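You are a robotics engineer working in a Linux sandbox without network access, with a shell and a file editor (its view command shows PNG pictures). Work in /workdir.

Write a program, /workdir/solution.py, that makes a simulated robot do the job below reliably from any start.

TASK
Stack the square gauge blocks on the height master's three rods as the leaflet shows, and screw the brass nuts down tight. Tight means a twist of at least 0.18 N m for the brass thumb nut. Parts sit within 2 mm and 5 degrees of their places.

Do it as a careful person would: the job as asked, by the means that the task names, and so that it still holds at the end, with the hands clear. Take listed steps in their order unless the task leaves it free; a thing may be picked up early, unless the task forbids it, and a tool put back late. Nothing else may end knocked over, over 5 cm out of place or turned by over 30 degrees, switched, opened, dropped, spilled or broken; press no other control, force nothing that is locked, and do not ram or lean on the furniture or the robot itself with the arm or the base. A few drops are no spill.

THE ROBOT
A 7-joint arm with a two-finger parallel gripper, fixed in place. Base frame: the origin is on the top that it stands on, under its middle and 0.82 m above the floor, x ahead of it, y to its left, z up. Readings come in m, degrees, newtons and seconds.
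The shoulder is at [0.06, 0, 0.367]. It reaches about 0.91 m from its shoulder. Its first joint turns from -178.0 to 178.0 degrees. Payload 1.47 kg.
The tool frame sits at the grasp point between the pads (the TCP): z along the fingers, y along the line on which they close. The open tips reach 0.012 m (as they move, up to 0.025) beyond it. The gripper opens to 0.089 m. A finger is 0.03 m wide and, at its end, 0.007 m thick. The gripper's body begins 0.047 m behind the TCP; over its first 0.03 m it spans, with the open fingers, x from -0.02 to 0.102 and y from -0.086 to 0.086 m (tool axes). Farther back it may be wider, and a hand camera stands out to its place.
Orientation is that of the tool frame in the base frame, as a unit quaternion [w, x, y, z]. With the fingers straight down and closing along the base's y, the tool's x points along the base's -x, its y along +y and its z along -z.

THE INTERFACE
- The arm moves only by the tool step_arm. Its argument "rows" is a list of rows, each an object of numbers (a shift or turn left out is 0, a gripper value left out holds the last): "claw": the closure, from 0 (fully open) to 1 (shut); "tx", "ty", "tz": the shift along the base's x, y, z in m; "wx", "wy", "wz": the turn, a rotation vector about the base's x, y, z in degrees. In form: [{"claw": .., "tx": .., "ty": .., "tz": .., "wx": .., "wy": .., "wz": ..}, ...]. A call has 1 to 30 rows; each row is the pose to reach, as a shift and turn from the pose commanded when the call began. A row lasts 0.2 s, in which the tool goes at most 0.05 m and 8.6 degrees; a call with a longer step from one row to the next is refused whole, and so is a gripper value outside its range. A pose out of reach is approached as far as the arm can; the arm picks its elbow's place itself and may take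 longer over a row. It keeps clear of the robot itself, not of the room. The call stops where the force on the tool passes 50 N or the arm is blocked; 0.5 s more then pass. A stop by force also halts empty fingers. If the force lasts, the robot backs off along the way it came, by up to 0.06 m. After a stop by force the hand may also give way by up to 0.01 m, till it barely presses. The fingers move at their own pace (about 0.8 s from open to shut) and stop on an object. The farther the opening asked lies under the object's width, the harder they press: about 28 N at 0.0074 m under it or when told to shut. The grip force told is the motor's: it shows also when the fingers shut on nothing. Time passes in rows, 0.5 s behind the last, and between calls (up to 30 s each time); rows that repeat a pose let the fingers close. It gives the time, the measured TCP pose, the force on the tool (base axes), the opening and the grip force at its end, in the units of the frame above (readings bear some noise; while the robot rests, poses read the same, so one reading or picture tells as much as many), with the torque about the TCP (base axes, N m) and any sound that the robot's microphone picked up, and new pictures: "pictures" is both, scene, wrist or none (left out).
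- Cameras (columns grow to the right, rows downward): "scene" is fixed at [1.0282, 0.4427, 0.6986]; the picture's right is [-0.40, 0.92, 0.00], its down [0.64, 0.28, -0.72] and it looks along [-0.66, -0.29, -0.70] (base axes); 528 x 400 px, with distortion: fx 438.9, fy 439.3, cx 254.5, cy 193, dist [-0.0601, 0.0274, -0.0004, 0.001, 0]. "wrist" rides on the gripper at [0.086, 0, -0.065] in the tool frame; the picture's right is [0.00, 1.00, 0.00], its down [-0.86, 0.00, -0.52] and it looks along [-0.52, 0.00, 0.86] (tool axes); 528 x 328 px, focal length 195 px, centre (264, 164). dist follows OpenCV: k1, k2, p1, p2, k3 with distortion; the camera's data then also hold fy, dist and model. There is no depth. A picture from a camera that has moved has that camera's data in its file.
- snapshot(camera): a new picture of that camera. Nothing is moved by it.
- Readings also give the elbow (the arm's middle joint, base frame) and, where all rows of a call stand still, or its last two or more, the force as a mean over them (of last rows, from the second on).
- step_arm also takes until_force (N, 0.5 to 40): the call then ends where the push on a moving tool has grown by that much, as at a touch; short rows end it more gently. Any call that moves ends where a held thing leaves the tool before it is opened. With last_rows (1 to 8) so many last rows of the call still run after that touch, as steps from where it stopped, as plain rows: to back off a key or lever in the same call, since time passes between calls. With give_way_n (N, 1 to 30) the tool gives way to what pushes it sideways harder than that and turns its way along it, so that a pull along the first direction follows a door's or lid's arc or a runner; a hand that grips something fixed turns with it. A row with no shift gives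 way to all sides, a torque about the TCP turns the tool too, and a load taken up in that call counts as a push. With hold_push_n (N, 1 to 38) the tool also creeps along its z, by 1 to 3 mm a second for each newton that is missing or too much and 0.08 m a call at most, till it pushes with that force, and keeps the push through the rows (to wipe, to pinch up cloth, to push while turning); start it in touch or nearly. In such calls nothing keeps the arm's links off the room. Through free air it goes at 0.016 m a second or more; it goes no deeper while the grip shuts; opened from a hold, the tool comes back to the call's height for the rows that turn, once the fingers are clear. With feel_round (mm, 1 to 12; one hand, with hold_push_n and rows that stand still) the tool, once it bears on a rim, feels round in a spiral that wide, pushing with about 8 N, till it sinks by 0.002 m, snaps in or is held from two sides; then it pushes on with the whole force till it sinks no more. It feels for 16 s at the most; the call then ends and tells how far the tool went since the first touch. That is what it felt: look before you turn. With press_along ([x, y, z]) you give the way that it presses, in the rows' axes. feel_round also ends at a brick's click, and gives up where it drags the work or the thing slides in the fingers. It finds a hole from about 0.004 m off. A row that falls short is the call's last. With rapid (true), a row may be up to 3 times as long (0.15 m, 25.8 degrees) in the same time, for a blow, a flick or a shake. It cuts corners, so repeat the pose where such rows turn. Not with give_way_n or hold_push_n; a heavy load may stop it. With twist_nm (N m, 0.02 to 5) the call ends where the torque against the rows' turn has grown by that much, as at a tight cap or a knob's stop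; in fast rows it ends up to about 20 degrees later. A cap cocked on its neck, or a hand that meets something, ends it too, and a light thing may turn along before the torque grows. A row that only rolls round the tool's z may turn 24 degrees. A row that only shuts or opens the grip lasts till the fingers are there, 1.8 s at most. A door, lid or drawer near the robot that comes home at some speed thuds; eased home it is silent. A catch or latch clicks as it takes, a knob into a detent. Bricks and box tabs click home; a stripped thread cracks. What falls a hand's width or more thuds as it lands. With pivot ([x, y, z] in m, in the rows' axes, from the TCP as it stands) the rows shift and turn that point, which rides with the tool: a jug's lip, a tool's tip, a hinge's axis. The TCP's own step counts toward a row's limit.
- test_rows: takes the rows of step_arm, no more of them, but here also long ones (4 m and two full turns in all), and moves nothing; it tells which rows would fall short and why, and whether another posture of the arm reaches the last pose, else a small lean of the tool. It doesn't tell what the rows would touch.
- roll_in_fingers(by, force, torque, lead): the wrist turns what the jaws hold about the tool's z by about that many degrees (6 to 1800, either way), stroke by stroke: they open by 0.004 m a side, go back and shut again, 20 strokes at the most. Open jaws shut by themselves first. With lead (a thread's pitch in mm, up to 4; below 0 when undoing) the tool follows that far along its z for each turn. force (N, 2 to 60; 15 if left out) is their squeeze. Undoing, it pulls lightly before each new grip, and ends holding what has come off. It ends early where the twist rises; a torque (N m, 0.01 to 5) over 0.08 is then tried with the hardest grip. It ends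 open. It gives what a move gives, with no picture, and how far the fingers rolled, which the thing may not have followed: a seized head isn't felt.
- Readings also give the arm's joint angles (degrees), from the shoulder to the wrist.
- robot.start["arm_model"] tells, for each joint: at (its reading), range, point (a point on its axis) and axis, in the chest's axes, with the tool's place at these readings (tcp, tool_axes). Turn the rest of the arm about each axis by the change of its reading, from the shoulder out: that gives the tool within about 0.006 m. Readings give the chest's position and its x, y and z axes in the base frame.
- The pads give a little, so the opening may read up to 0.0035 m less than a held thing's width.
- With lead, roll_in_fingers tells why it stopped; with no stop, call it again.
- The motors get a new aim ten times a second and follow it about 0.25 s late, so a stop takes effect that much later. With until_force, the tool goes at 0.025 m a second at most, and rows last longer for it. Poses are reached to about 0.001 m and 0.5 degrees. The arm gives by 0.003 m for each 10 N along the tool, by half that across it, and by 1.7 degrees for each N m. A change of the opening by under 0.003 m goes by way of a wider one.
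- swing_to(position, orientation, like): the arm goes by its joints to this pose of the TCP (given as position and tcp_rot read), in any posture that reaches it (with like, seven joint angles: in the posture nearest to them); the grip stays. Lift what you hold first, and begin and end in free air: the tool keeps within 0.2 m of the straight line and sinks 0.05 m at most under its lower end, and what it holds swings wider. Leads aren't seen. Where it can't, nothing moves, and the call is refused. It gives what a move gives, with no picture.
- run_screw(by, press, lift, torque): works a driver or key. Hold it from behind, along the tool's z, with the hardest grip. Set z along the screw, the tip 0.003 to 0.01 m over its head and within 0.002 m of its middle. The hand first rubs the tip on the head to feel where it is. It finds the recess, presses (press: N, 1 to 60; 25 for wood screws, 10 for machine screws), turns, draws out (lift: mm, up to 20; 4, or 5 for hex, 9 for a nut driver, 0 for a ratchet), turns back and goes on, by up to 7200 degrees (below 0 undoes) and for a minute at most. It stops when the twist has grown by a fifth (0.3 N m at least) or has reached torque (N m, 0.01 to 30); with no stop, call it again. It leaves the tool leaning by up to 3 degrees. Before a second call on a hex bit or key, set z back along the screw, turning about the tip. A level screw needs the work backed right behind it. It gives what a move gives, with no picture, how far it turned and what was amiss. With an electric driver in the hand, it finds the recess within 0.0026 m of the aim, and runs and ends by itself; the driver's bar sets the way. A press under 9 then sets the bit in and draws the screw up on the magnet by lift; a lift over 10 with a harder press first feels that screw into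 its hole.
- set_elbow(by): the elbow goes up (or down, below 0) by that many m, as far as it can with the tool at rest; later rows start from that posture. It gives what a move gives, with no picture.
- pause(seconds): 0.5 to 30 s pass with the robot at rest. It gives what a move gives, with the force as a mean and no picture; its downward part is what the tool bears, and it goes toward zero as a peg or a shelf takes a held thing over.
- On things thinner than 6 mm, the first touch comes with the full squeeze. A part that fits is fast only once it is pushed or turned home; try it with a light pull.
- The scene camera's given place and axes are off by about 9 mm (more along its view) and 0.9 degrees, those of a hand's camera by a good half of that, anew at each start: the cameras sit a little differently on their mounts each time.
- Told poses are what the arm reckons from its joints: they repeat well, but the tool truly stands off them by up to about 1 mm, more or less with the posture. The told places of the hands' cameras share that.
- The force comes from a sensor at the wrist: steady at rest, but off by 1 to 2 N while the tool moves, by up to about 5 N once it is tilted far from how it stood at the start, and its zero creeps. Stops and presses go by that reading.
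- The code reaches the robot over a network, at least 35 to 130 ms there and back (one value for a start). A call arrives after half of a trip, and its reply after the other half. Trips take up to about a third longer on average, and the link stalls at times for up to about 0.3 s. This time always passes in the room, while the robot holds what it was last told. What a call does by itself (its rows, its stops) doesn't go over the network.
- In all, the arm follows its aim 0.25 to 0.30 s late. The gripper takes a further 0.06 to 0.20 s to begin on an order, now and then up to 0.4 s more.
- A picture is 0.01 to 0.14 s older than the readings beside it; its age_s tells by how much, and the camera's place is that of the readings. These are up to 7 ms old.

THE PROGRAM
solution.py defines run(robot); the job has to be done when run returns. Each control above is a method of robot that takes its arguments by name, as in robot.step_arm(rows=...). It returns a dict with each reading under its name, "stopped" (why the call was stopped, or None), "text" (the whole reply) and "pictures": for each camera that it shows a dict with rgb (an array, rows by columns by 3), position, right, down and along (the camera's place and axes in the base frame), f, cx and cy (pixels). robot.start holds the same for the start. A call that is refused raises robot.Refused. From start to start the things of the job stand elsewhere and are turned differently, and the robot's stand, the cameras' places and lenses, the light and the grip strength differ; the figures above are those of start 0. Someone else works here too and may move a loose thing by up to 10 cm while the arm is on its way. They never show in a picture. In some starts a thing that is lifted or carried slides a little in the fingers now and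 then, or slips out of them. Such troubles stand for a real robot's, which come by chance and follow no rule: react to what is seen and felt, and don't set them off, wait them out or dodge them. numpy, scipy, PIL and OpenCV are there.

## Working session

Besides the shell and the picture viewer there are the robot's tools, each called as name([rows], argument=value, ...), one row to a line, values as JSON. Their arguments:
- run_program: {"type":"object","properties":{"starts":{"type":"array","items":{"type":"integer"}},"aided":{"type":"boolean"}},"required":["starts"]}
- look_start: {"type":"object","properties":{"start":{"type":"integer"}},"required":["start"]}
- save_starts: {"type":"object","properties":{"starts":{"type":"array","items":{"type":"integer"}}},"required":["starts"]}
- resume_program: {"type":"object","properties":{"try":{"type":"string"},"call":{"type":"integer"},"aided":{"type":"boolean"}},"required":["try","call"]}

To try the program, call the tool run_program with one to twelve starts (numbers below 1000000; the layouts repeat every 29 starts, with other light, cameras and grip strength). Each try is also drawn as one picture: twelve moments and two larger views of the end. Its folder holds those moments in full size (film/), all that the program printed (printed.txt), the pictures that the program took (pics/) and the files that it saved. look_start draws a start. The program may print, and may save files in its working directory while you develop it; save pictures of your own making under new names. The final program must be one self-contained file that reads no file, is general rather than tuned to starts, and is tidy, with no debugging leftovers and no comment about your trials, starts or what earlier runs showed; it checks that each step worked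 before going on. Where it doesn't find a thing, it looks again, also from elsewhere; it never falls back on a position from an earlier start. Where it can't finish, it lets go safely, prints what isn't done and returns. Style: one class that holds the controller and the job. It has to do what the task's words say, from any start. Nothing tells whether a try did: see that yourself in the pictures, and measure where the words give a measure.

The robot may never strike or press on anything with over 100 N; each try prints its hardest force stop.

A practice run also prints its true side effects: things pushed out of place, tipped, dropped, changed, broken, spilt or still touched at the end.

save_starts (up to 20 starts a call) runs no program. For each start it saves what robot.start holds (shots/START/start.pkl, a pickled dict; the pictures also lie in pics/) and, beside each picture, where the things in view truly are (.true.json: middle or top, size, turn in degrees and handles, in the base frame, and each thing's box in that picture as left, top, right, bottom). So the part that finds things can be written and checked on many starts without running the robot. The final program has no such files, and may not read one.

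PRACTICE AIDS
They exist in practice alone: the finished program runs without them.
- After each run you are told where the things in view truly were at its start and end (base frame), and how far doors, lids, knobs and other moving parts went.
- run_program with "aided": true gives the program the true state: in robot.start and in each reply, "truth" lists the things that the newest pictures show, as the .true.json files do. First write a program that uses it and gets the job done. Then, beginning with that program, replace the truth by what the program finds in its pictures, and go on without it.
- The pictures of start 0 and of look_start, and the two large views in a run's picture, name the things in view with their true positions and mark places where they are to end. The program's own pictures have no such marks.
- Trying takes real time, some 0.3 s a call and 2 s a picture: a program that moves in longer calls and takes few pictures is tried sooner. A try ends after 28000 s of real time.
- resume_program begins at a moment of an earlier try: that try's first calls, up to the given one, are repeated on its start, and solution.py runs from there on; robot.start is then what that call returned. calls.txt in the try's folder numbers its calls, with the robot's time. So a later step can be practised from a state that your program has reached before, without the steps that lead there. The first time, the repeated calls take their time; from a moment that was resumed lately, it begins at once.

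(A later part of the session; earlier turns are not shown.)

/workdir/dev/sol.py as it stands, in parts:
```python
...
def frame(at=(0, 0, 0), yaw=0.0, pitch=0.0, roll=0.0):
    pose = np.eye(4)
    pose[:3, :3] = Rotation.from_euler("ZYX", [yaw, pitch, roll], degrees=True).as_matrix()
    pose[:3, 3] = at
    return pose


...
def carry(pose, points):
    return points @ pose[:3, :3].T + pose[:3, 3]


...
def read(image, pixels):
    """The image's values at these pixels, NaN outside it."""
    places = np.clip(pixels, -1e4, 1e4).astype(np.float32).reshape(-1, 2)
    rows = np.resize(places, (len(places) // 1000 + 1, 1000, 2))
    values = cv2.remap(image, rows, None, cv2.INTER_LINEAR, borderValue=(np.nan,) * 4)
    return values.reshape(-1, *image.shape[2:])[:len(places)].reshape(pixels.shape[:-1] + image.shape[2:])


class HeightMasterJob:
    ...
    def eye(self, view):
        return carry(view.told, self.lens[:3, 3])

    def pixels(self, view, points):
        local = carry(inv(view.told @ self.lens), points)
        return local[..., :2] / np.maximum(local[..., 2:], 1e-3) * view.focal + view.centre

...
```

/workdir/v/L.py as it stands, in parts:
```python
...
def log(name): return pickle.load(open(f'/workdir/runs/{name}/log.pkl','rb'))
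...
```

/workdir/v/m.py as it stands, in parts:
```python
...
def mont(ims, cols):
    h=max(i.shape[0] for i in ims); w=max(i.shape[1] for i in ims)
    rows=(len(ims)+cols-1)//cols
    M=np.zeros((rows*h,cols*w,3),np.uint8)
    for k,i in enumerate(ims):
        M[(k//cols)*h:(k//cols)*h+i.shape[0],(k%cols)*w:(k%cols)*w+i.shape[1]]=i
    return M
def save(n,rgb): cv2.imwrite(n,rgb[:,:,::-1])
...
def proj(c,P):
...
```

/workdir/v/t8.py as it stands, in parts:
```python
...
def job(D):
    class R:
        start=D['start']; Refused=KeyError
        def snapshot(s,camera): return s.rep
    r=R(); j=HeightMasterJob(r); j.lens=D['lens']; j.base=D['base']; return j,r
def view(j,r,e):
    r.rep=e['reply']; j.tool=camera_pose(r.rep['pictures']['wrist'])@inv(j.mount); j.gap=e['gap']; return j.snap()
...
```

```bash
cd /workdir; cat v/L.py v/t7.py v/t8.py v/t6.py v/m.py v/t13.py dev/e7.py; ls runs
```

```text
import sys,pickle,numpy as np; sys.path.insert(0,'/workdir/dev'); sys.path.insert(0,'/workdir/v')
np.set_printoptions(precision=4,suppress=True,linewidth=220)
def log(name): return pickle.load(open(f'/workdir/runs/{name}/log.pkl','rb'))
def show(D,a=0,b=10**9,part=None):
    k=0
    for e in D['log']:
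        if e['call']=='say':
            if a<=k<=b and (part is None or last==part): print('      #',e['text'])
            continue
        k+=1; last=e['part']
        if not a<=k<=b or (part is not None and e['part']!=part): continue
        r=e.get('reply',{}); kw=e['kw']
        s=f"{k} p{e['part']} {'/'.join(x[:9] for x in e['stack'][2:] if x not in('step','nudge','<lambda>'))} "
        if 'rows' in kw:
            w=kw['rows'][-1]; s+=f"[{len(kw['rows'])}] "+','.join(f"{x}={v*(1000 if x[0]=='t' else 1):.1f}" for x,v in w.items() if abs(v*(1000 if x[0]=='t' else 1))>.25 and x!='claw')+' '+','.join(f'{x}={v}' for x,v in kw.items() if x!='rows')
        else: s+=e['call']
        if 'position' in r and e['call']!='snapshot': s+=f" | t{r['time']:.0f} {(np.array(r['position'])*1000).round(1).tolist()} F{np.round(r['wrist_force'],1).tolist()} Mz{r['moment'][2]:.2f} g{r['finger_gap']*1000:.1f} {(r['stopped'] or '')[:60]}"
        if 'refused' in e: s+=' REFUSED '+e['refused'][:80]
        print(s)
if __name__=='__main__':
    show(log(sys.argv[1]),*map(int,sys.argv[2:]))
import sys; sys.path.insert(0,'/workdir/dev')
from m import *
from sol import *
import time; warnings.simplefilter('ignore')
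np.set_printoptions(precision=3,suppress=True,linewidth=220)
def setup(n):
    class R: start=load(n); Refused=KeyError
    j=HeightMasterJob(R()); T=truth(n)
    b=[t for t in T if t['name']=='master base'][0]; j.base=frame((*b['centre'][:2],0),b['yaw'])
    lf=[t for t in T if 'leaflet' in t['name']]
    j.leaflet=frame((*lf[0]['centre'][:2],0),lf[0]['yaw'])@frame((0,-.098,0)) if lf else frame((3,3,0))
    used=[]
    for p in j.parts:
        c=[t for t in T if p.kind in t['name'] and abs(t['size'][2]-p.size[2])<.001 and t not in used]
        if c: used.append(c[0]); p.pose=frame((*c[0]['centre'][:2],p.size[2]/2),c[0]['yaw'])
    j.table=1; j.map_room()
    return j,bool(lf)
def tilt(p): return np.degrees(np.arccos(-p[2,2]))
if __name__=='__main__':
  for n in map(int,sys.argv[1:]):
    j,lf=setup(n); s=f'{n:2d} {"L" if lf else "-"} '; t0=time.process_time(); worst=0
    for p in j.parts:
        if p.pose is not None:
            t1=time.process_time(); pl=j.plan_onto_rod(p); worst=max(worst,time.process_time()-t1)
            s+= f'{tilt(pl.pick.pose):2.0f}/{pl.cost:3.1f} ' if pl else 'NONE!! '
        else: s+='  ?    '
        p.pose=j.rod_pose(p.rod,p.seat+p.size[2]/2); j.map_room()
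    print(s,f'{time.process_time()-t0:.0f}s {worst:.0f}s',flush=True)
from L import *
from sol import *
warnings.simplefilter('ignore')
def job(D):
    class R:
        start=D['start']; Refused=KeyError
        def snapshot(s,camera): return s.rep
    r=R(); j=HeightMasterJob(r); j.lens=D['lens']; j.base=D['base']; return j,r
def view(j,r,e):
    r.rep=e['reply']; j.tool=camera_pose(r.rep['pictures']['wrist'])@inv(j.mount); j.gap=e['gap']; return j.snap()
if __name__=='__main__':
  for name in sys.argv[1:]:
    D=log(name); j,r=job(D); print(name,'lens',j.lens[:3,3]*1000,Rotation.from_matrix(j.lens[:3,:3]).as_rotvec(degrees=True),'base',j.base[:2,3],heading_of(j.base[:3,0]))
    for e in D['log']:
        if e['call']=='snapshot' and 'held_hole' in e['stack']:
            v=view(j,r,e); p=j.parts[e['part']]
            pose=j.tool@e['held']; bore=carry(pose,UP*(p.size[2]/2-.0008)); px=j.hole_near(v,bore,.015)
            h=None if px is None else (carry(inv(pose),j.at_height(v,px,bore[2]))[:2]*1000).round(2)
            T=[t for t in e['reply']['truth'] if p.kind in t['name'] and norm(t['centre']-pose[:3,3])<.01]
            s=f"{e['part']} dtool {((j.tool-e['tool0'])[:3,3]*1000).round(1)} hole {h} true {(carry(inv(pose),np.array(T[0]['centre']))*1000).round(1) if T else None}"
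            if 'allow_for_slide' in e['stack']: rod=j.rod_pose(p.rod,0)[:2,3]
            print(s)
        if e['call']=='step_arm' and 'lower_over_rod' in e['stack']:
            j.note(e['reply']); pose=j.tool@e['held']; b=carry(pose,-UP*p.size[2]/2)
            print('       ',((b[:2]-rod)*1000).round(1),round((b[2]-RODS[p.rod][1])*1000,1),np.round(j.force,1),'S' if j.stopped else '', 'FEEL' if 'feel_round' in e['kw'] else '')
from d import *
from sol import *
import time; warnings.simplefilter('ignore')
def replay(D,X=None):
    class R:
        start=D['start']; Refused=KeyError
        def snapshot(s,camera): return dict(pictures=dict(wrist=s.pic))
    r=R(); j=HeightMasterJob(r); V=[]
    for l in D['log']:
        r.pic=l['pic']; j.tool=l['tool']; j.gap=l['gap']; V.append(j.snap())
        if X is not None: V[-1].told=V[-1].told@X
    j.look=lambda *a:[]; j.inspect=lambda *a:None
    return j,V
if __name__=='__main__':
  H=pickle.load(open('hol13.pkl','rb')); rng=np.random.default_rng(1); A=[]; out={}
  for n,D in data():
   for trial in range(int(sys.argv[1])):
    X=np.eye(4)
    if trial: X=H[n][1]@inv(frame(rng.normal(size=3)*(.006,.006,.009),*rng.normal(size=3)*.75))
    t0=time.time(); j,V=replay(D,X); b=[t for t in D['truth'] if t['name']=='master base'][0]
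    sc,j.base=j.match_base(V[:3],j.polar(j.bearing(D['log'][1]['tool'][:3,3]),.43),.3,range(0,180,4))
    j.align_on_base(V[:6]); j.find_leaflet(V[:6])
    lf=[t for t in D['truth'] if 'leaflet' in t['name']][0]; E=lambda:(inv(frame((*lf['centre'][:2],0),lf['yaw'])@frame((0,-.098,0)))@j.leaflet)[:2,3]*1000
    s=f'{n} {sc:.2f} leaf {E().round()}'
    for g in (.02,.01,.005,.003): j.adjust(j.find_holes(V[:12],g)[:10],calibrate=True)
    j.fit_base(V[:12]); j.find_leaflet(V[:12]); j.take_stock(V,True); st=j.fit_base(V)
    s+=f" {E().round()} base {st:.1f} {((j.base[:2,3]-b['centre'][:2])*1000).round(1)} {wrap(heading_of(j.base[:3,0])-b['yaw']):.1f}"
    es=[]
    for p in j.parts:
        if p.pose is None: s+=' MISSING '+j.name(p); continue
        t=min([t for t in D['truth'] if p.kind in t['name'] and abs(t['size'][2]-p.size[2])<.001],key=lambda t:norm(p.pose[:2,3]-t['centre'][:2]))
        es.append([*(p.pose[:2,3]-t['centre'][:2])*1000,(p.hole.at[2]-p.size[2])*1000,0 if p.is_nut else wrap(heading_of(p.pose[:3,0])-t['yaw'],90),p.misfit])
        if not trial: A.append((p.kind,*p.hole.looks,es[-1][2]))
    es=np.array(es)
    if not trial: out[n]=j.base,j.lens,j.leaflet
    if not trial or np.abs(es[:,:2]).max()>2.5 or 'MISS' in s or norm(j.base[:2,3]-b['centre'][:2])>.002: print(s,'blocks',es[:9,:2].mean(0).round(1),'nuts',es[9:,:2].mean(0).round(1),'max',np.abs(es).max(0).round(1),round(time.time()-t0))
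  for k in LOOKS: print(k,np.percentile([a[1:] for a in A if a[0]==k],[0,50,100],axis=0).T.round(2).tolist())
  pickle.dump(out,open('sol13.pkl','wb'))
import pickle, numpy as np, cv2, sys
def load(n): return pickle.load(open(f'/workdir/shots/{n}/start.pkl','rb'))
def mont(ims, cols):
    h=max(i.shape[0] for i in ims); w=max(i.shape[1] for i in ims)
    rows=(len(ims)+cols-1)//cols
    M=np.zeros((rows*h,cols*w,3),np.uint8)
    for k,i in enumerate(ims):
        M[(k//cols)*h:(k//cols)*h+i.shape[0],(k%cols)*w:(k%cols)*w+i.shape[1]]=i
    return M
def save(n,rgb): cv2.imwrite(n,rgb[:,:,::-1])
import json
def truth(n):
    T={}
    for c in ['scene','wrist']:
        for t in json.load(open(f'/workdir/shots/{n}/pics/000_{c}.true.json'))['things']:
            T[(t['name'],tuple(t['centre']))]=t
    return list(T.values())
def proj(c,P):
    P=np.atleast_2d(np.array(P,float))-np.array(c['position'])
    x=P@np.array(c['right']);y=P@np.array(c['down']);z=P@np.array(c['along'])
    x=x/z;y=y/z
    if c.get('dist') is not None:
        k1,k2,p1,p2,k3=c['dist']; r2=x*x+y*y; g=1+k1*r2+k2*r2*r2+k3*r2**3
        x,y=x*g+2*p1*x*y+p2*(r2+2*x*x),y*g+p1*(r2+2*y*y)+2*p2*x*y
    return np.c_[c['f']*x+c['cx'],c.get('fy',c['f'])*y+c['cy']]
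from L import *
import glob
for f in sorted(glob.glob(f'/workdir/runs/{sys.argv[1]}_start*/log.pkl')):
    name=f.split('/')[-2]; D=log(name); out={}
    L=[e for e in D['log'] if e['call']!='say']
    for k,e in enumerate(L):
        if e['call']=='step_arm' and 'twist_nm' in e['kw']:
            r=e['reply']; o=out.setdefault(e['part'],[0,''])
            if e['kw']['twist_nm']<.1: o[0]+=1; ff=r['finger_force']
            else: o[1]+=f" {'S' if r['stopped'] else ''}{r['moment'][2]-L[k-1]['reply']['moment'][2]:.2f}"
    if out: print(name,ff,list(out.values()))
import numpy as np
from scipy.spatial.transform import Rotation as Rot
class B:
    def __init__(s,r): s.r=r; s.o=r.start; s.claw=.595; s.p0=np.array(s.o['position'])
    def go(s,rows,**k):
        s.o=s.r.step_arm(rows=[dict(w,claw=s.claw) for w in rows],**k); return s.o
    def grip(s,c): s.claw=c; return s.go([{}])
    def roll(s,a,step=24,still=0,**k):
        n=int(np.ceil(abs(a)/step)); return s.go([dict(wz=-a*(i+1)/n) for i in range(n)]+[dict(wz=-a)]*still,**k)
    def yaw(s):
        T=s.r.snapshot(camera='wrist')['truth']; return min([t for t in T if 'nut' in t['name']],key=lambda t:np.linalg.norm(np.array(t['centre'][:2])-s.p0[:2]))['yaw']
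    def hd(s): return round(Rot.from_quat(np.roll(s.o['tcp_rot'],-1)).as_euler('ZYX',degrees=True)[0],1)
003_start4
004_start3
005_start3
006_start28
006_start3
006_start4
006_start5
007_start3
008_start3
009_start3
010_start3
011_start3
012_start3
013_start0
013_start1
013_start11
013_start13
013_start14
013_start2
013_start20
013_start27
013_start3
013_start4
013_start5
013_start7
014_start0
014_start3
015_start1
015_start10
015_start11
015_start2
015_start4
015_start5
015_start6
015_start7
015_start8
015_start9
016_start1
017_start1
018_start1
019_start1
020_start9
021_start9
```

```bash
cd /workdir; python v/L.py 015_start6 48 75 | cut -c1-200; echo; python v/L.py 015_start7 130 150 | cut -c1-200; ls runs/015_start6 runs/015_start6/pics | head -30
```

```text
48 p1 g/pick_up/g/approach/travel swing_to | t77 [550.3, 450.2, 190.6] F[0.1, -0.2, 0.2] Mz-0.01 g35.7 
49 p1 g/pick_up/g/approach/travel/glide [3] ty=-0.5,tz=-80.4  | t78 [550.3, 449.6, 110.1] F[0.0, -0.1, 0.5] Mz-0.01 g35.7 
      # approach -> True
50 p1 g/pick_up/g/look_agai/snap snapshot
      # look_again -> True
51 p1 g/pick_up/glide [1] tx=0.6,wy=0.4,wz=0.3  | t79 [551.2, 448.7, 110.4] F[0.0, -0.1, 0.1] Mz0.01 g35.7 
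52 p1 g/pick_up/glide [2] tx=-0.3,ty=0.7,tz=-70.2,wz=-0.4 until_force=6 | t83 [550.6, 449.2, 39.9] F[0.1, -0.1, 0.2] Mz0.00 g35.7 
53 p1 g/pick_up/set_gap [1]   | t84 [550.5, 449.1, 39.8] F[0.0, 0.2, 0.3] Mz0.00 g24.0 
54 p1 g/pick_up/g/held_hole/snap snapshot
      # held_hole -> [ 0.0001 -0.      0.    ]
55 p1 g/pick_up [4] tz=70.0  | t86 [549.6, 449.3, 109.3] F[0.1, 0.0, 0.0] Mz-0.01 g20.1 
      # pick_up -> True
56 p1 g/put_on_ro/g/approach/travel/glide [1] tz=40.0  | t86 [550.4, 449.8, 132.6] F[0.1, 0.2, 0.4] Mz0.02 g0.0 stopped in row 1: the held thing left the tool; the commande
      # approach -> False
      # put_on_rod -> False
57 p1 g/search/inspect/look/set_gap [1]   | t88 [550.0, 449.6, 131.7] F[0.1, 0.0, 0.2] Mz0.00 g88.8 
58 p1 g/search/inspect/look/travel swing_to | t89 [562.4, 449.4, 136.8] F[0.3, 0.3, 0.2] Mz0.00 g88.8 
59 p1 g/search/inspect/look/snap snapshot
60 p1 g/search/inspect/look/travel swing_to | t92 [550.9, 461.6, 136.9] F[0.1, -0.1, 0.1] Mz0.00 g88.8 
61 p1 g/search/inspect/look/snap snapshot
62 p1 g/search/inspect/look/travel swing_to | t97 [541.4, 441.5, 216.9] F[0.0, -0.4, 0.0] Mz0.00 g88.8 
63 p1 g/search/inspect/look/travel/glide [3] tx=0.6,tz=-80.1  | t98 [543.4, 441.2, 137.1] F[-0.2, -0.3, 0.2] Mz0.01 g88.8 
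64 p1 g/search/inspect/look/snap snapshot
65 p1 g/search/inspect/look/travel swing_to | t101 [458.3, 308.4, 137.0] F[-0.2, -0.1, -0.2] Mz0.00 g88.8 
66 p1 g/search/inspect/look/snap snapshot
67 p1 g/search/inspect/look/travel swing_to | t102 [467.5, 304.2, 136.7] F[0.1, 0.0, -0.1] Mz0.00 g88.8 
68 p1 g/search/inspect/look/snap snapshot
69 p1 g/search/inspect/look/travel swing_to | t104 [484.0, 295.9, 164.2] F[0.0, 0.2, 0.0] Mz0.01 g88.8 
70 p1 g/search/inspect/look/snap snapshot
71 p1 g/search/inspect/look/travel swing_to | t106 [394.4, 325.7, 150.6] F[-0.1, 2.7, -0.2] Mz-0.31 g88.8 
72 p1 g/search/inspect/look/travel/glide [1] tx=0.6,ty=-0.5,tz=-39.5  | t107 [395.6, 325.2, 111.7] F[-0.2, 2.8, -0.4] Mz-0.33 g88.8 
73 p1 g/search/inspect/look/snap snapshot
74 p1 g/search/inspect/look/travel swing_to | t109 [428.4, 320.9, 130.5] F[0.1, 1.8, 0.2] Mz-0.14 g88.8 
75 p1 g/search/inspect/look/snap snapshot

130 p5 g/pick_up/g/approach/travel swing_to | t188 [128.8, -427.6, 137.9] F[-0.5, 0.3, -0.3] Mz0.00 g35.5 
131 p5 g/pick_up/g/approach/travel/glide [2] tx=0.5,tz=-40.0,wy=0.4  | t189 [129.3, -428.1, 98.1] F[-0.3, -0.2, -0.2] Mz0.00 g35.5 
      # approach -> True
132 p5 g/pick_up/g/look_agai/snap snapshot
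      # look_again -> True
133 p5 g/pick_up/glide [1] tx=0.4,ty=0.3,wy=-0.3,wz=-1.2  | t189 [130.2, -427.4, 97.5] F[-0.3, 0.0, 0.2] Mz0.01 g35.5 
134 p5 g/pick_up/glide [2] tx=-0.5,ty=-0.4,tz=-69.6,wy=-0.3,wz=-0.3 until_force=6 | t193 [130.0, -427.6, 28.3] F[-0.2, -0.1, 0.3] Mz0.01 g35.5 
135 p5 g/pick_up/set_gap [1]   | t194 [130.1, -427.6, 28.5] F[-0.2, -0.4, 0.4] Mz0.01 g24.0 
136 p5 g/pick_up/g/held_hole/snap snapshot
      # held_hole -> [ 0.      0.0001 -0.    ]
137 p5 g/pick_up [4] tz=70.0  | t195 [129.5, -427.5, 98.4] F[-0.6, -0.5, -0.3] Mz0.00 g6.0 
      # pick_up -> False
138 p5 g/search/inspect/look/set_gap [1]   | t197 [129.6, -427.7, 98.3] F[-0.4, -0.4, -0.3] Mz0.00 g88.8 
139 p5 g/search/inspect/look/travel swing_to | t198 [131.7, -439.9, 136.6] F[0.0, -0.4, 0.1] Mz0.01 g88.8 
140 p5 g/search/inspect/look/snap snapshot
141 p5 g/search/inspect/look/travel swing_to | t202 [69.7, -384.5, 111.2] F[0.4, -0.6, 0.2] Mz0.01 g88.8 
142 p5 g/search/inspect/look/snap snapshot
143 p5 g/search/inspect/look/travel swing_to | t205 [141.6, -425.9, 136.6] F[-0.1, -0.1, 0.2] Mz0.00 g88.8 
144 p5 g/search/inspect/look/snap snapshot
145 p5 g/search/inspect/look/travel swing_to | t207 [238.4, -412.4, 137.0] F[-0.5, -0.4, -0.2] Mz0.02 g88.8 
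146 p5 g/search/inspect/look/snap snapshot
147 p5 g/search/inspect/look/travel swing_to | t209 [232.0, -418.5, 136.9] F[0.1, 0.1, 0.0] Mz0.01 g88.8 
148 p5 g/search/inspect/look/snap snapshot
149 p5 g/search/inspect/look/travel swing_to | t211 [211.4, -370.1, 130.2] F[0.2, -1.1, -0.1] Mz0.00 g88.8 
150 p5 g/search/inspect/look/snap snapshot
runs/015_start6:
calls.txt
film
film.png
log.pkl
pics
printed.txt
solution.py

runs/015_start6/pics:
000_scene.json
000_scene.png
000_wrist.json
000_wrist.png
003_wrist.json
003_wrist.png
006_wrist.json
006_wrist.png
008_wrist.json
008_wrist.png
011_wrist.json
011_wrist.png
013_wrist.json
013_wrist.png
016_wrist.json
016_wrist.png
018_wrist.json
018_wrist.png
021_wrist.json
021_wrist.png
```

```bash
cd /workdir; python v/L.py 015_start2 138 156 | cut -c1-200; echo; python v/L.py 015_start4 0 2000 | grep -n -B4 -A2 "pick_up -> False" | cut -c1-180 | head -70
```

```text
138 p5 g/put_on_ro/g/slide_dow [2] tz=-62.8 until_force=5 | t202 [488.5, -170.5, 101.0] F[-0.6, 0.1, 0.3] Mz-0.01 g23.9 stopped in row 2: the force on the tool changed by as much a
      # slide_down -> None
139 p5 g/put_on_ro/let_go/set_gap [1]   | t203 [488.1, -171.3, 100.9] F[-0.4, 0.0, -0.1] Mz-0.01 g35.7 
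140 p5 g/put_on_ro [3] tz=87.0  | t205 [487.7, -171.3, 187.9] F[0.3, -0.1, -0.3] Mz-0.01 g35.7 
      # put_on_rod -> True
141 p6 g/pick_up/g/approach/travel/glide [2] tz=40.0  | t206 [488.0, -171.3, 227.8] F[0.1, -0.3, -0.2] Mz-0.03 g35.7 
142 p6 g/pick_up/g/approach/travel swing_to | t209 [283.1, -222.8, 97.6] F[0.1, -0.2, -0.2] Mz0.00 g35.7 
      # approach -> True
143 p6 g/pick_up/g/look_agai/snap snapshot
      # look_again -> True
144 p6 g/pick_up/glide [1] ty=-0.4,tz=0.4,wz=-1.0  | t210 [283.5, -222.8, 98.9] F[-0.2, -0.3, -0.2] Mz-0.01 g35.7 
145 p6 g/pick_up/glide [2] ty=-0.4,tz=-70.9 until_force=6 | t213 [282.3, -223.5, 27.8] F[0.0, -0.4, 0.0] Mz-0.01 g35.7 
146 p6 g/pick_up/set_gap [1]   | t214 [282.2, -223.4, 27.7] F[-0.2, -0.4, -0.1] Mz-0.01 g0.0 
147 p6 g/pick_up/set_gap [1]   | t216 [282.2, -223.4, 27.7] F[-0.2, -0.3, 0.0] Mz-0.01 g36.0 
148 p6 g/pick_up [2] tz=70.0  | t217 [282.3, -222.8, 97.1] F[-0.3, -0.3, -0.1] Mz0.01 g36.0 
      # pick_up -> False
149 p6 g/search/inspect/look/set_gap [1]   | t218 [282.9, -222.9, 97.7] F[0.1, -0.3, 0.1] Mz0.00 g88.7 
150 p6 g/search/inspect/look/travel swing_to | t219 [295.9, -222.8, 136.9] F[-0.2, -0.1, 0.0] Mz-0.01 g88.7 
151 p6 g/search/inspect/look/snap snapshot
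152 p6 g/search/inspect/look/travel swing_to | t222 [209.5, -223.2, 111.1] F[0.0, -0.4, -0.2] Mz0.03 g88.7 
153 p6 g/search/inspect/look/snap snapshot
154 p6 g/search/inspect/look/travel swing_to | t228 [283.9, -235.4, 137.0] F[0.0, -0.3, -0.1] Mz-0.02 g88.3 
155 p6 g/search/inspect/look/snap snapshot
      # search -> None
156 p6 g/pick_up/set_gap [1]   | t230 [283.9, -235.4, 137.0] F[-0.3, -0.2, 0.0] Mz-0.01 g36.0 

47-44 p0 g/pick_up/set_gap [1]   | t77 [306.2, 157.2, 30.9] F[-0.3, -0.1, 1.0] Mz0.00 g24.0 
48-45 p0 g/pick_up/g/held_hole/snap snapshot
49-      # held_hole -> [-0.0009 -0.0007 -0.    ]
50-46 p0 g/pick_up [4] tz=70.0  | t78 [306.0, 156.7, 100.8] F[0.7, 0.2, 0.4] Mz-0.01 g0.0 
51:      # pick_up -> False
52-47 p0 g/search/inspect/look/set_gap [1]   | t80 [306.2, 156.9, 100.7] F[0.5, 0.2, 0.3] Mz-0.01 g88.8 
53-48 p0 g/search/inspect/look/travel swing_to | t81 [317.9, 153.6, 136.5] F[0.5, 0.1, 0.8] Mz-0.01 g88.8 
--
201-143 p5 g/pick_up/set_gap [1]   | t223 [444.2, 165.7, 28.2] F[0.0, 0.0, 1.0] Mz0.00 g24.0 
202-144 p5 g/pick_up/g/held_hole/snap snapshot
203-      # held_hole -> [-0.0011 -0.     -0.    ]
204-145 p5 g/pick_up [4] tz=70.0  | t225 [443.9, 166.0, 98.9] F[0.0, 0.1, 0.4] Mz-0.01 g0.0 
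205:      # pick_up -> False
206-146 p5 g/search/inspect/look/set_gap [1]   | t226 [444.1, 165.9, 98.6] F[-0.3, 0.0, 0.5] Mz0.00 g88.8 
207-147 p5 g/search/inspect/look/travel swing_to | t227 [438.6, 177.3, 137.1] F[0.0, 0.2, 0.9] Mz0.00 g88.8 
--
326-223 p9 g/pick_up/set_gap [1]   | t339 [532.7, 361.2, 28.4] F[0.5, 0.0, 1.3] Mz0.00 g25.6 
327-224 p9 g/pick_up/g/held_hole/snap snapshot
328-      # held_hole -> [-0.0002 -0.0004  0.    ]
329-225 p9 g/pick_up [4] tz=70.0  | t340 [532.7, 361.5, 97.9] F[0.7, -0.1, 1.1] Mz-0.01 g0.0 
330:      # pick_up -> False
331-226 p9 g/search/inspect/look/set_gap [1]   | t342 [533.0, 361.9, 98.3] F[0.2, 0.2, 1.2] Mz0.00 g88.8 
332-227 p9 g/search/inspect/look/travel swing_to | t343 [542.3, 369.0, 135.9] F[0.5, 0.0, 0.5] Mz0.00 g88.8 
--
560-      # look_again -> True
561-405 p11 g/pick_up/glide [1]   | t665 [241.9, 84.2, 99.0] F[-0.1, 0.4, 1.1] Mz0.00 g35.5 
562-406 p11 g/pick_up/glide [2] tx=-12.8,ty=-7.2,tz=-68.2 until_force=6 | t667 [236.8, 81.8, 75.2] F[-0.2, 0.8, 1.1] Mz0.01 g35.5 
563-407 p11 g/pick_up [2] tx=12.6,ty=7.3,tz=68.5  | t668 [249.6, 89.2, 143.4] F[-0.1, 0.8, 1.1] Mz0.00 g35.5 
564:      # pick_up -> False
565-408 p11 g/search/inspect/look/set_gap [1]   | t669 [249.8, 89.2, 143.5] F[0.1, 0.6, 1.3] Mz0.00 g88.8 
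566-409 p11 g/search/inspect/look/travel swing_to | t671 [292.0, 104.8, 111.2] F[-0.2, 0.8, 1.7] Mz0.07 g88.8 
--
585-      # look_again -> True
586-426 p11 g/pick_up/glide [1] tz=0.5  | t702 [241.7, 84.6, 98.8] F[0.1, 1.3, 0.8] Mz0.02 g36.0 
587-427 p11 g/pick_up/glide [2] tx=-12.7,ty=-7.6,tz=-68.0 until_force=6 | t704 [236.9, 82.0, 76.2] F[0.0, 0.9, 0.8] Mz0.00 g36.0 
588-428 p11 g/pick_up [2] tx=12.6,ty=7.3,tz=68.5  | t705 [249.9, 89.9, 145.7] F[0.3, 1.1, 1.1] Mz0.00 g36.0 
589:      # pick_up -> False
590-429 p11 g/search/inspect/look/set_gap [1]   | t707 [249.6, 89.4, 145.6] F[0.2, 0.8, 0.8] Mz-0.01 g88.8 
591-430 p11 g/search/inspect/look/travel swing_to | t709 [291.9, 104.5, 110.7] F[0.2, 0.6, 1.7] Mz0.03 g88.8 
--
607-      # look_again -> True
608-444 p11 g/pick_up/glide [1]   | t736 [241.7, 84.4, 98.9] F[-0.1, 0.4, 1.2] Mz0.00 g36.0 
609-445 p11 g/pick_up/glide [2] tx=-12.6,ty=-7.2,tz=-68.1 until_force=6 | t737 [237.2, 81.5, 76.4] F[-0.1, 0.7, 1.3] Mz0.00 g36.0 
610-446 p11 g/pick_up [2] tx=12.6,ty=7.3,tz=68.5  | t738 [250.0, 89.3, 145.5] F[-0.1, 0.9, 1.2] Mz0.01 g36.0 
611:      # pick_up -> False
612-447 p11 g/search/inspect/look/set_gap [1]   | t740 [249.9, 89.2, 145.2] F[-0.1, 0.6, 1.0] Mz-0.01 g88.8 
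613-448 p11 g/search/inspect/look/travel swing_to | t742 [292.6, 104.9, 111.2] F[-0.2, 0.7, 1.6] Mz0.05 g88.8 
--
629-      # look_again -> True
630-462 p11 g/pick_up/glide [1] tx=0.5,ty=0.7,tz=0.7  | t769 [242.2, 85.3, 99.5] F[-0.2, 0.7, 1.0] Mz0.00 g35.5 
631-463 p11 g/pick_up/glide [2] tx=-12.8,ty=-8.1,tz=-68.7,wx=0.4 until_force=6 | t770 [237.8, 82.3, 75.9] F[-0.5, 1.3, 1.8] Mz0.02 g35.5 
632-464 p11 g/pick_up [2] tx=12.6,ty=7.3,tz=68.5  | t771 [250.1, 89.9, 144.2] F[0.2, 0.6, 0.9] Mz0.00 g35.5 
633:      # pick_up -> False
634-465 p11 g/search/inspect/look/set_gap [1]   | t773 [250.4, 89.9, 144.2] F[-0.2, 0.5, 1.1] Mz0.00 g88.8 
635-466 p11 g/search/inspect/look/travel swing_to | t775 [292.1, 105.0, 110.8] F[-0.5, 0.6, 1.3] Mz0.06 g88.8 
--
651-      # look_again -> True
652-480 p11 g/pick_up/glide [1] ty=0.9,tz=0.3  | t802 [241.9, 85.0, 99.0] F[-0.7, 0.9, 1.1] Mz0.02 g36.0 
653-481 p11 g/pick_up/glide [2] tx=-12.8,ty=-7.8,tz=-68.2 until_force=6 | t804 [237.3, 82.3, 75.5] F[0.0, 0.7, 0.8] Mz0.01 g36.0 
654-482 p11 g/pick_up [2] tx=12.6,ty=7.3,tz=68.5  | t805 [250.1, 89.7, 144.3] F[-0.6, 1.0, 1.1] Mz0.02 g36.0 
655:      # pick_up -> False
656-483 p11 g/search/inspect/look/set_gap [1]   | t807 [250.4, 89.7, 144.4] F[-0.7, 0.9, 0.9] Mz0.02 g88.3 
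657-484 p11 g/search/inspect/look/travel swing_to | t809 [291.6, 105.4, 111.3] F[-0.8, 1.3, 1.3] Mz0.14 g88.3 
--
673-      # look_again -> True
674-498 p11 g/pick_up/glide [1] ty=0.4,tz=0.7  | t836 [242.1, 84.5, 99.5] F[-0.7, 0.8, 1.0] Mz0.01 g36.0 
675-499 p11 g/pick_up/glide [2] tx=-13.1,ty=-7.4,tz=-68.7,wx=0.3,wz=-0.3 until_force=6 | t838 [237.0, 82.5, 75.6] F[-0.4, 0.8, 1.4] Mz0.00 g36.0 
676-500 p11 g/pick_up [2] tx=12.6,ty=7.3,tz=68.5  | t839 [249.5, 90.2, 144.0] F[-0.6, 0.9, 0.9] Mz0.01 g36.0 
677:      # pick_up -> False
678-501 p11 g/search/inspect/look/set_gap [1]   | t841 [249.6, 90.1, 143.8] F[-0.6, 0.6, 1.3] Mz0.01 g88.3 
```

```bash
cd /workdir/v; cat > t14.py <<'E'
from L import *
from m import *
D=log(sys.argv[1]); L=[e for e in D['log'] if e['call']!='say']
ims=[]
for k in map(int,sys.argv[3:]):
    e=L[k-1]; T=e['reply'].get('truth',[])
    print(k,[(t['name'],np.round(t['centre'],4).tolist(),t['yaw'],np.round(t['size'],3).tolist()) for t in T if sys.argv[2] in t['name']])
    if e['call']=='snapshot':
        im=e['reply']['pictures']['wrist']['rgb'].copy(); cv2.putText(im,str(k),(5,20),0,.6,(255,0,0),2); ims.append(im)
save('a.png',mont(ims,2))
E
python t14.py 015_start2 carbide 143 151 153 155; python L.py 015_start2 156 166 | cut -c1-160
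```

```text
143 [('square carbide block', [0.283, -0.223, 0.005], 172.0, [0.024, 0.024, 0.01]), ('square carbide block', [0.527, -0.037, 0.008], 174.0, [0.024, 0.024, 0.015]), ('square carbide block', [0.598, -0.255, 0.01], -95.0, [0.024, 0.024, 0.02])]
151 [('square carbide block', [0.199, -0.181, 0.005], 169.0, [0.024, 0.024, 0.01]), ('square carbide block', [0.527, -0.037, 0.008], 174.0, [0.024, 0.024, 0.015]), ('square carbide block', [0.598, -0.255, 0.01], -95.0, [0.024, 0.024, 0.02])]
153 [('square carbide block', [0.199, -0.181, 0.005], 169.0, [0.024, 0.024, 0.01]), ('square carbide block', [0.527, -0.037, 0.008], 174.0, [0.024, 0.024, 0.015]), ('square carbide block', [0.598, -0.255, 0.01], -95.0, [0.024, 0.024, 0.02])]
155 [('square carbide block', [0.199, -0.181, 0.005], 169.0, [0.024, 0.024, 0.01]), ('square carbide block', [0.527, -0.037, 0.008], 174.0, [0.024, 0.024, 0.015]), ('square carbide block', [0.598, -0.255, 0.01], -95.0, [0.024, 0.024, 0.02])]
156 p6 g/pick_up/set_gap [1]   | t230 [283.9, -235.4, 137.0] F[-0.3, -0.2, 0.0] Mz-0.01 g36.0 
157 p6 g/pick_up/g/approach/travel swing_to | t235 [196.6, -194.9, 99.3] F[0.1, -0.5, -0.1] Mz0.01 g36.0 
      # approach -> True
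158 p6 g/pick_up/g/look_agai/snap snapshot
      # look_again -> True
159 p6 g/pick_up/glide [1] ty=1.5,wz=-0.8  | t236 [197.3, -193.1, 99.1] F[-0.1, -0.1, -0.5] Mz0.00 g36.0 
160 p6 g/pick_up/glide [2] tx=2.2,ty=14.0,tz=-68.4,wx=0.4 until_force=6 | t239 [199.0, -178.8, 31.1] F[0.0, -0.4, -0.3] Mz0.01 g36.0 
161 p6 g/pick_up/set_gap [1]   | t240 [198.9, -178.8, 31.2] F[-0.3, -0.7, 0.1] Mz0.00 g23.9 
162 p6 g/pick_up/g/held_hole/snap snapshot
      # held_hole -> [-0.0003 -0.0005  0.    ]
163 p6 g/pick_up [4] tx=-2.8,ty=-14.3,tz=68.5  | t242 [196.4, -193.9, 99.6] F[0.1, -0.5, -1.1] Mz-0.01 g23.9 
      # pick_up -> True
164 p6 g/put_on_ro/g/approach/travel swing_to | t244 [351.1, -171.0, 140.1] F[-0.3, -0.4, -1.2] Mz-0.01 g23.9 
      # approach -> True
165 p6 g/put_on_ro/g/allow_for/g/held_hole/snap snapshot
      # held_hole -> [-0.0011  0.0007 -0.    ]
      # allow_for_slide -> None
166 p6 g/put_on_ro/g/start_on_/glide [1] tx=1.0,ty=1.8,tz=-22.9  | t246 [353.0, -169.1, 117.6] F[-0.1, -0.2, -1.0] Mz-0.01 g23.9 
```

View /workdir/v/a.png

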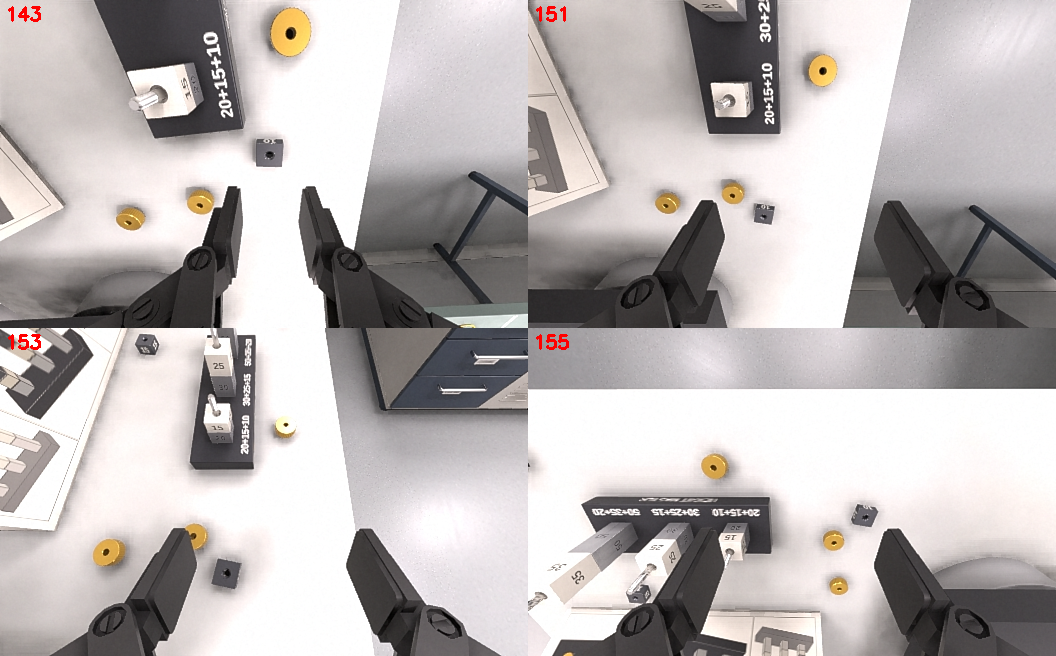

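```bash
cd /workdir/v; python t14.py 015_start6 "steel" 59 61 64 | cut -c1-400; cp a.png b.png;  python t14.py 015_start7 "ceramic" 140 142 144 | cut -c1-400; python - <<'E'
import cv2,numpy as np
a=cv2.imread('a.png');b=cv2.imread('b.png')
t=lambda m,i:m[(i//2)*328:(i//2+1)*328,(i%2)*528:(i%2+1)*528]
cv2.imwrite('c.png',np.vstack([np.hstack([t(b,i),t(a,i)]) for i in range(3)]))
from L import *
D=log('015_start6'); L=[e for e in D['log'] if e['call']!='say']; print([t for t in L[58]['reply']['truth'] if 'steel' in t['name']]); print([t for t in L[58]['reply']['truth'] if 'nut' in t['name']][:1])
E
```

```text
59 [('square steel block', [0.428, 0.261, 0.033], -36.0, [0.024, 0.024, 0.02]), ('square steel block', [0.535, 0.438, 0.012], -47.0, [0.024, 0.024, 0.03]), ('square steel block', [0.356, 0.161, 0.025], 108.0, [0.024, 0.024, 0.05])]
61 [('square steel block', [0.428, 0.261, 0.033], -36.0, [0.024, 0.024, 0.02]), ('square steel block', [0.535, 0.438, 0.012], -47.0, [0.024, 0.024, 0.03]), ('square steel block', [0.356, 0.161, 0.025], 108.0, [0.024, 0.024, 0.05])]
64 [('square steel block', [0.428, 0.261, 0.033], -36.0, [0.024, 0.024, 0.02]), ('square steel block', [0.535, 0.438, 0.012], -47.0, [0.024, 0.024, 0.03]), ('square steel block', [0.356, 0.161, 0.025], 108.0, [0.024, 0.024, 0.05])]
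140 [('square ceramic block', [0.183, -0.356, 0.051], 41.0, [0.024, 0.024, 0.015]), ('square ceramic block', [0.227, -0.407, 0.066], -49.0, [0.024, 0.024, 0.025]), ('square ceramic block', [0.162, -0.468, 0.012], 34.0, [0.024, 0.024, 0.035])]
142 [('square ceramic block', [0.183, -0.356, 0.051], 41.0, [0.024, 0.024, 0.015]), ('square ceramic block', [0.227, -0.407, 0.066], -49.0, [0.024, 0.024, 0.025]), ('square ceramic block', [0.162, -0.468, 0.012], 34.0, [0.024, 0.024, 0.035])]
144 [('square ceramic block', [0.183, -0.356, 0.051], 41.0, [0.024, 0.024, 0.015]), ('square ceramic block', [0.227, -0.407, 0.066], -49.0, [0.024, 0.024, 0.025]), ('square ceramic block', [0.162, -0.468, 0.012], 34.0, [0.024, 0.024, 0.035])]
[{'name': 'square steel block', 'centre': [0.428, 0.261, 0.033], 'size': [0.024, 0.024, 0.02], 'yaw': -36.0, 'tilt': 0, 'foot_top_z': [0.023, 0.043]}, {'name': 'square steel block', 'centre': [0.535, 0.438, 0.012], 'size': [0.024, 0.024, 0.03], 'yaw': -47.0, 'tilt': 90, 'foot_top_z': [0.0, 0.024]}, {'name': 'square steel block', 'centre': [0.356, 0.161, 0.025], 'size': [0.024, 0.024, 0.05], 'yaw': 108.0, 'tilt': 0, 'foot_top_z': [0.0, 0.05]}]
[{'name': 'brass thumb nut', 'centre': [0.339, 0.056, 0.007], 'size': [0.026, 0.026, 0.014], 'yaw': -106.0, 'tilt': 0, 'foot_top_z': [0.0, 0.014]}]
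```

View /workdir/v/c.png

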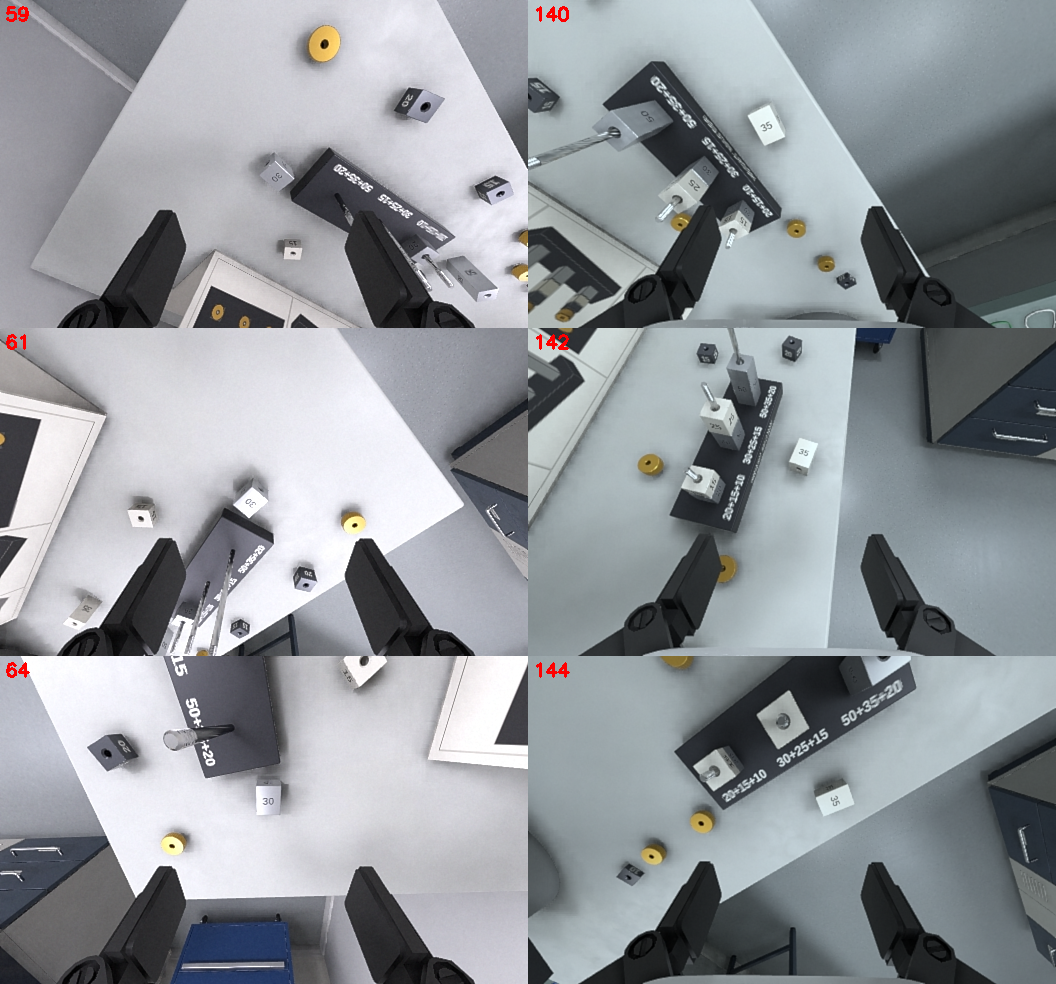

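```bash
cd /workdir; for d in runs/01[4-9]_* runs/02*; do echo $d $(stat -c %y $d/solution.py | cut -c12-19) $(stat -c %y $d/log.pkl 2>/dev/null| cut -c12-19) $(stat -c %y $d/film.png | cut -c12-19) $(tail -1 $d/printed.txt | cut -c1-40); done; cat v/leaf.py | head -30; python -c "import PIL,cv2;print(PIL.__version__,cv2.__version__)"; cd v; python - <<'E'
from L import *
from m import *
D=log('015_start7'); L=[e for e in D['log'] if e['call']=='snapshot']
best=[]
from sol import *
import glob
ims=[]
for name in ['015_start1','015_start5','015_start10','015_start11']:
    D=log(name)
    for e in D['log']:
        if e['call']=='snapshot':
            c=e['reply']['pictures']['wrist']
            for t in e['reply']['truth']:
                if 'nut' in t['name']:
                    d=np.array(c['position'])-t['centre']; r=norm(d)
                    p=proj(c,t['centre'])[0]
                    if r<.17 and d[2]/r<.65 and 40<p[0]<488 and 40<p[1]<288:
                        x,y=p.astype(int); best.append((r*(d[2]/r+.3),cv2.resize(c['rgb'][y-40:y+40,x-40:x+40],None,fx=3,fy=3,interpolation=cv2.INTER_CUBIC)))
best.sort(key=lambda a:a[0]); save('a.png',mont([b[1] for b in best[:24:3]],4))
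E
```

```text
runs/014_start0 17:32:28 18:00:03 00:00:00 t 924.5 calls 670 cpu 25
runs/014_start3 17:32:28 17:43:23 00:00:00 t 484.0 calls 323 cpu 24
runs/015_start1 18:07:27 18:27:34 00:00:00 t 677.9 calls 444 cpu 18
runs/015_start10 18:07:43 18:27:53 00:00:00 t 685.1 calls 449 cpu 17
runs/015_start11 18:07:27 18:28:04 00:00:00 t 713.4 calls 454 cpu 24
runs/015_start2 18:07:44 18:28:15 00:00:00 t 733.4 calls 465 cpu 25
runs/015_start4 18:07:27 18:30:45 00:00:00 t 982.0 calls 576 cpu 56
runs/015_start5 18:08:04 18:28:47 00:00:00 t 727.6 calls 477 cpu 29
runs/015_start6 18:07:27 18:10:18 00:00:00 t 147.9 calls 97 cpu 19
runs/015_start7 18:07:45 18:14:15 00:00:00 t 319.7 calls 230 cpu 23
runs/015_start8 18:08:02 18:28:50 00:00:00 t 721.2 calls 453 cpu 20
runs/015_start9 18:07:44 18:31:16 00:00:00 t 799.9 calls 477 cpu 25
runs/016_start1 18:33:33 00:00:00 23 -41.5 12.0 0.17 0.0255 27.8
runs/017_start1 18:46:42 00:00:00 38 -19.2 13.0 0.12 [-12.6, 5.9, 38.7] 0.
runs/018_start1 18:52:23 00:00:00 0.26 44.3 14.0 11.0 0.2 None
runs/019_start1 18:58:22 00:00:00 Refused: row 1 steps farther than a row
runs/020_start9 19:08:14 00:00:00 med 49 [(-8.0, 0.15, ''), (-9.0, 0.14, '
runs/021_start9 19:32:05 00:00:00 2 39 (-14, 96) [0.11, 0.09, 0.11, 0.13,
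from m import *
import cal
L=[l for l in pickle.load(open('../runs/006_start3/log.pkl','rb')) if l['cam']=='wrist']
d=pickle.load(open('cal.pkl','rb'))[3][6:13]
L5=[l for l in pickle.load(open('../runs/005_start3/log.pkl','rb')) if l['cam']=='wrist'][:6]
c=np.array([0.178,0.431,0]); a=np.radians(45); u=np.array([np.cos(a),np.sin(a),0]); v=np.array([-u[1],u[0],0])
def rect(l,v0,lean):
    s=np.arange(-.24,.24,.001); t=np.arange(.33,-.02,-.001); S,T=np.meshgrid(s,t)
    P=c+S[...,None]*u+(v0+T*np.sin(lean))[...,None]*v+(T*np.cos(lean))[...,None]*[0,0,1]
    uv=cal.pr(l,d,P).astype(np.float32)
    return cv2.remap(l['pic']['rgb'],uv[...,0],uv[...,1],cv2.INTER_LINEAR)
best=[]
for v0 in np.arange(-.105,-.085,.002):
  for lean in np.arange(22,38,1.):
    I=[cv2.GaussianBlur(rect(l,v0,np.radians(lean)).mean(2),(0,0),1.5)[60:300,120:360] for l in (L5[0],L5[1],L5[2])]
    I=[i-cv2.GaussianBlur(i,(0,0),8) for i in I]
    best.append((np.corrcoef(I[0].ravel(),I[1].ravel())[0,1]+np.corrcoef(I[2].ravel(),I[1].ravel())[0,1],v0,lean))
best.sort(); print(best[-3:])
_,v0,lean=best[-1]
save('a.png',mont([rect(l,v0,np.radians(lean)) for l in L5],3))
12.3.0 4.12.0
```

View /workdir/v/a.png

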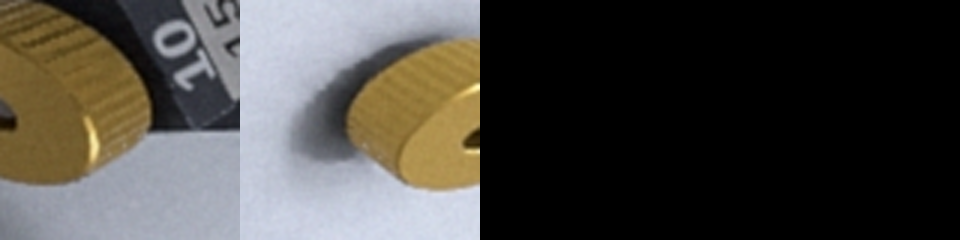

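```bash
cd /workdir/v; cat > t15.py <<'E'
from t8 import *
from m import *
out=[]
for name in ['015_start1','015_start5','015_start10','015_start11','015_start8','015_start9','015_start2']:
    D=log(name); j,r=job(D); S=[e for e in D['log'] if e['call']=='snapshot']; lf=S[-1]['leaflet']@frame(roll=-30)
    s=np.arange(-.215,.215,.0005); t=np.arange(.31,-.0,-.0005); X,Z=np.meshgrid(s,t); P=carry(lf,np.dstack([X,X*0,Z]))
    for e in S:
        v=view(j,r,e); eye=carry(inv(lf),j.eye(v)); px=j.pixels(v,P[::20,::20]); ok=np.isfinite(read(v.grey+v.fingers,px)).mean()
        out.append((ok*abs(eye[1])/norm(eye-(0,0,.15))**3 if ok>.93 else 0,name,j,v,P))
    out.sort(key=lambda a:-a[0]); out=out[:1]
_,name,j,v,P=out[0]; save('a.png',np.nan_to_num(read(v.rgb,j.pixels(v,P))).astype(np.uint8))
E
python t15.py
```

```text
(no output)
```

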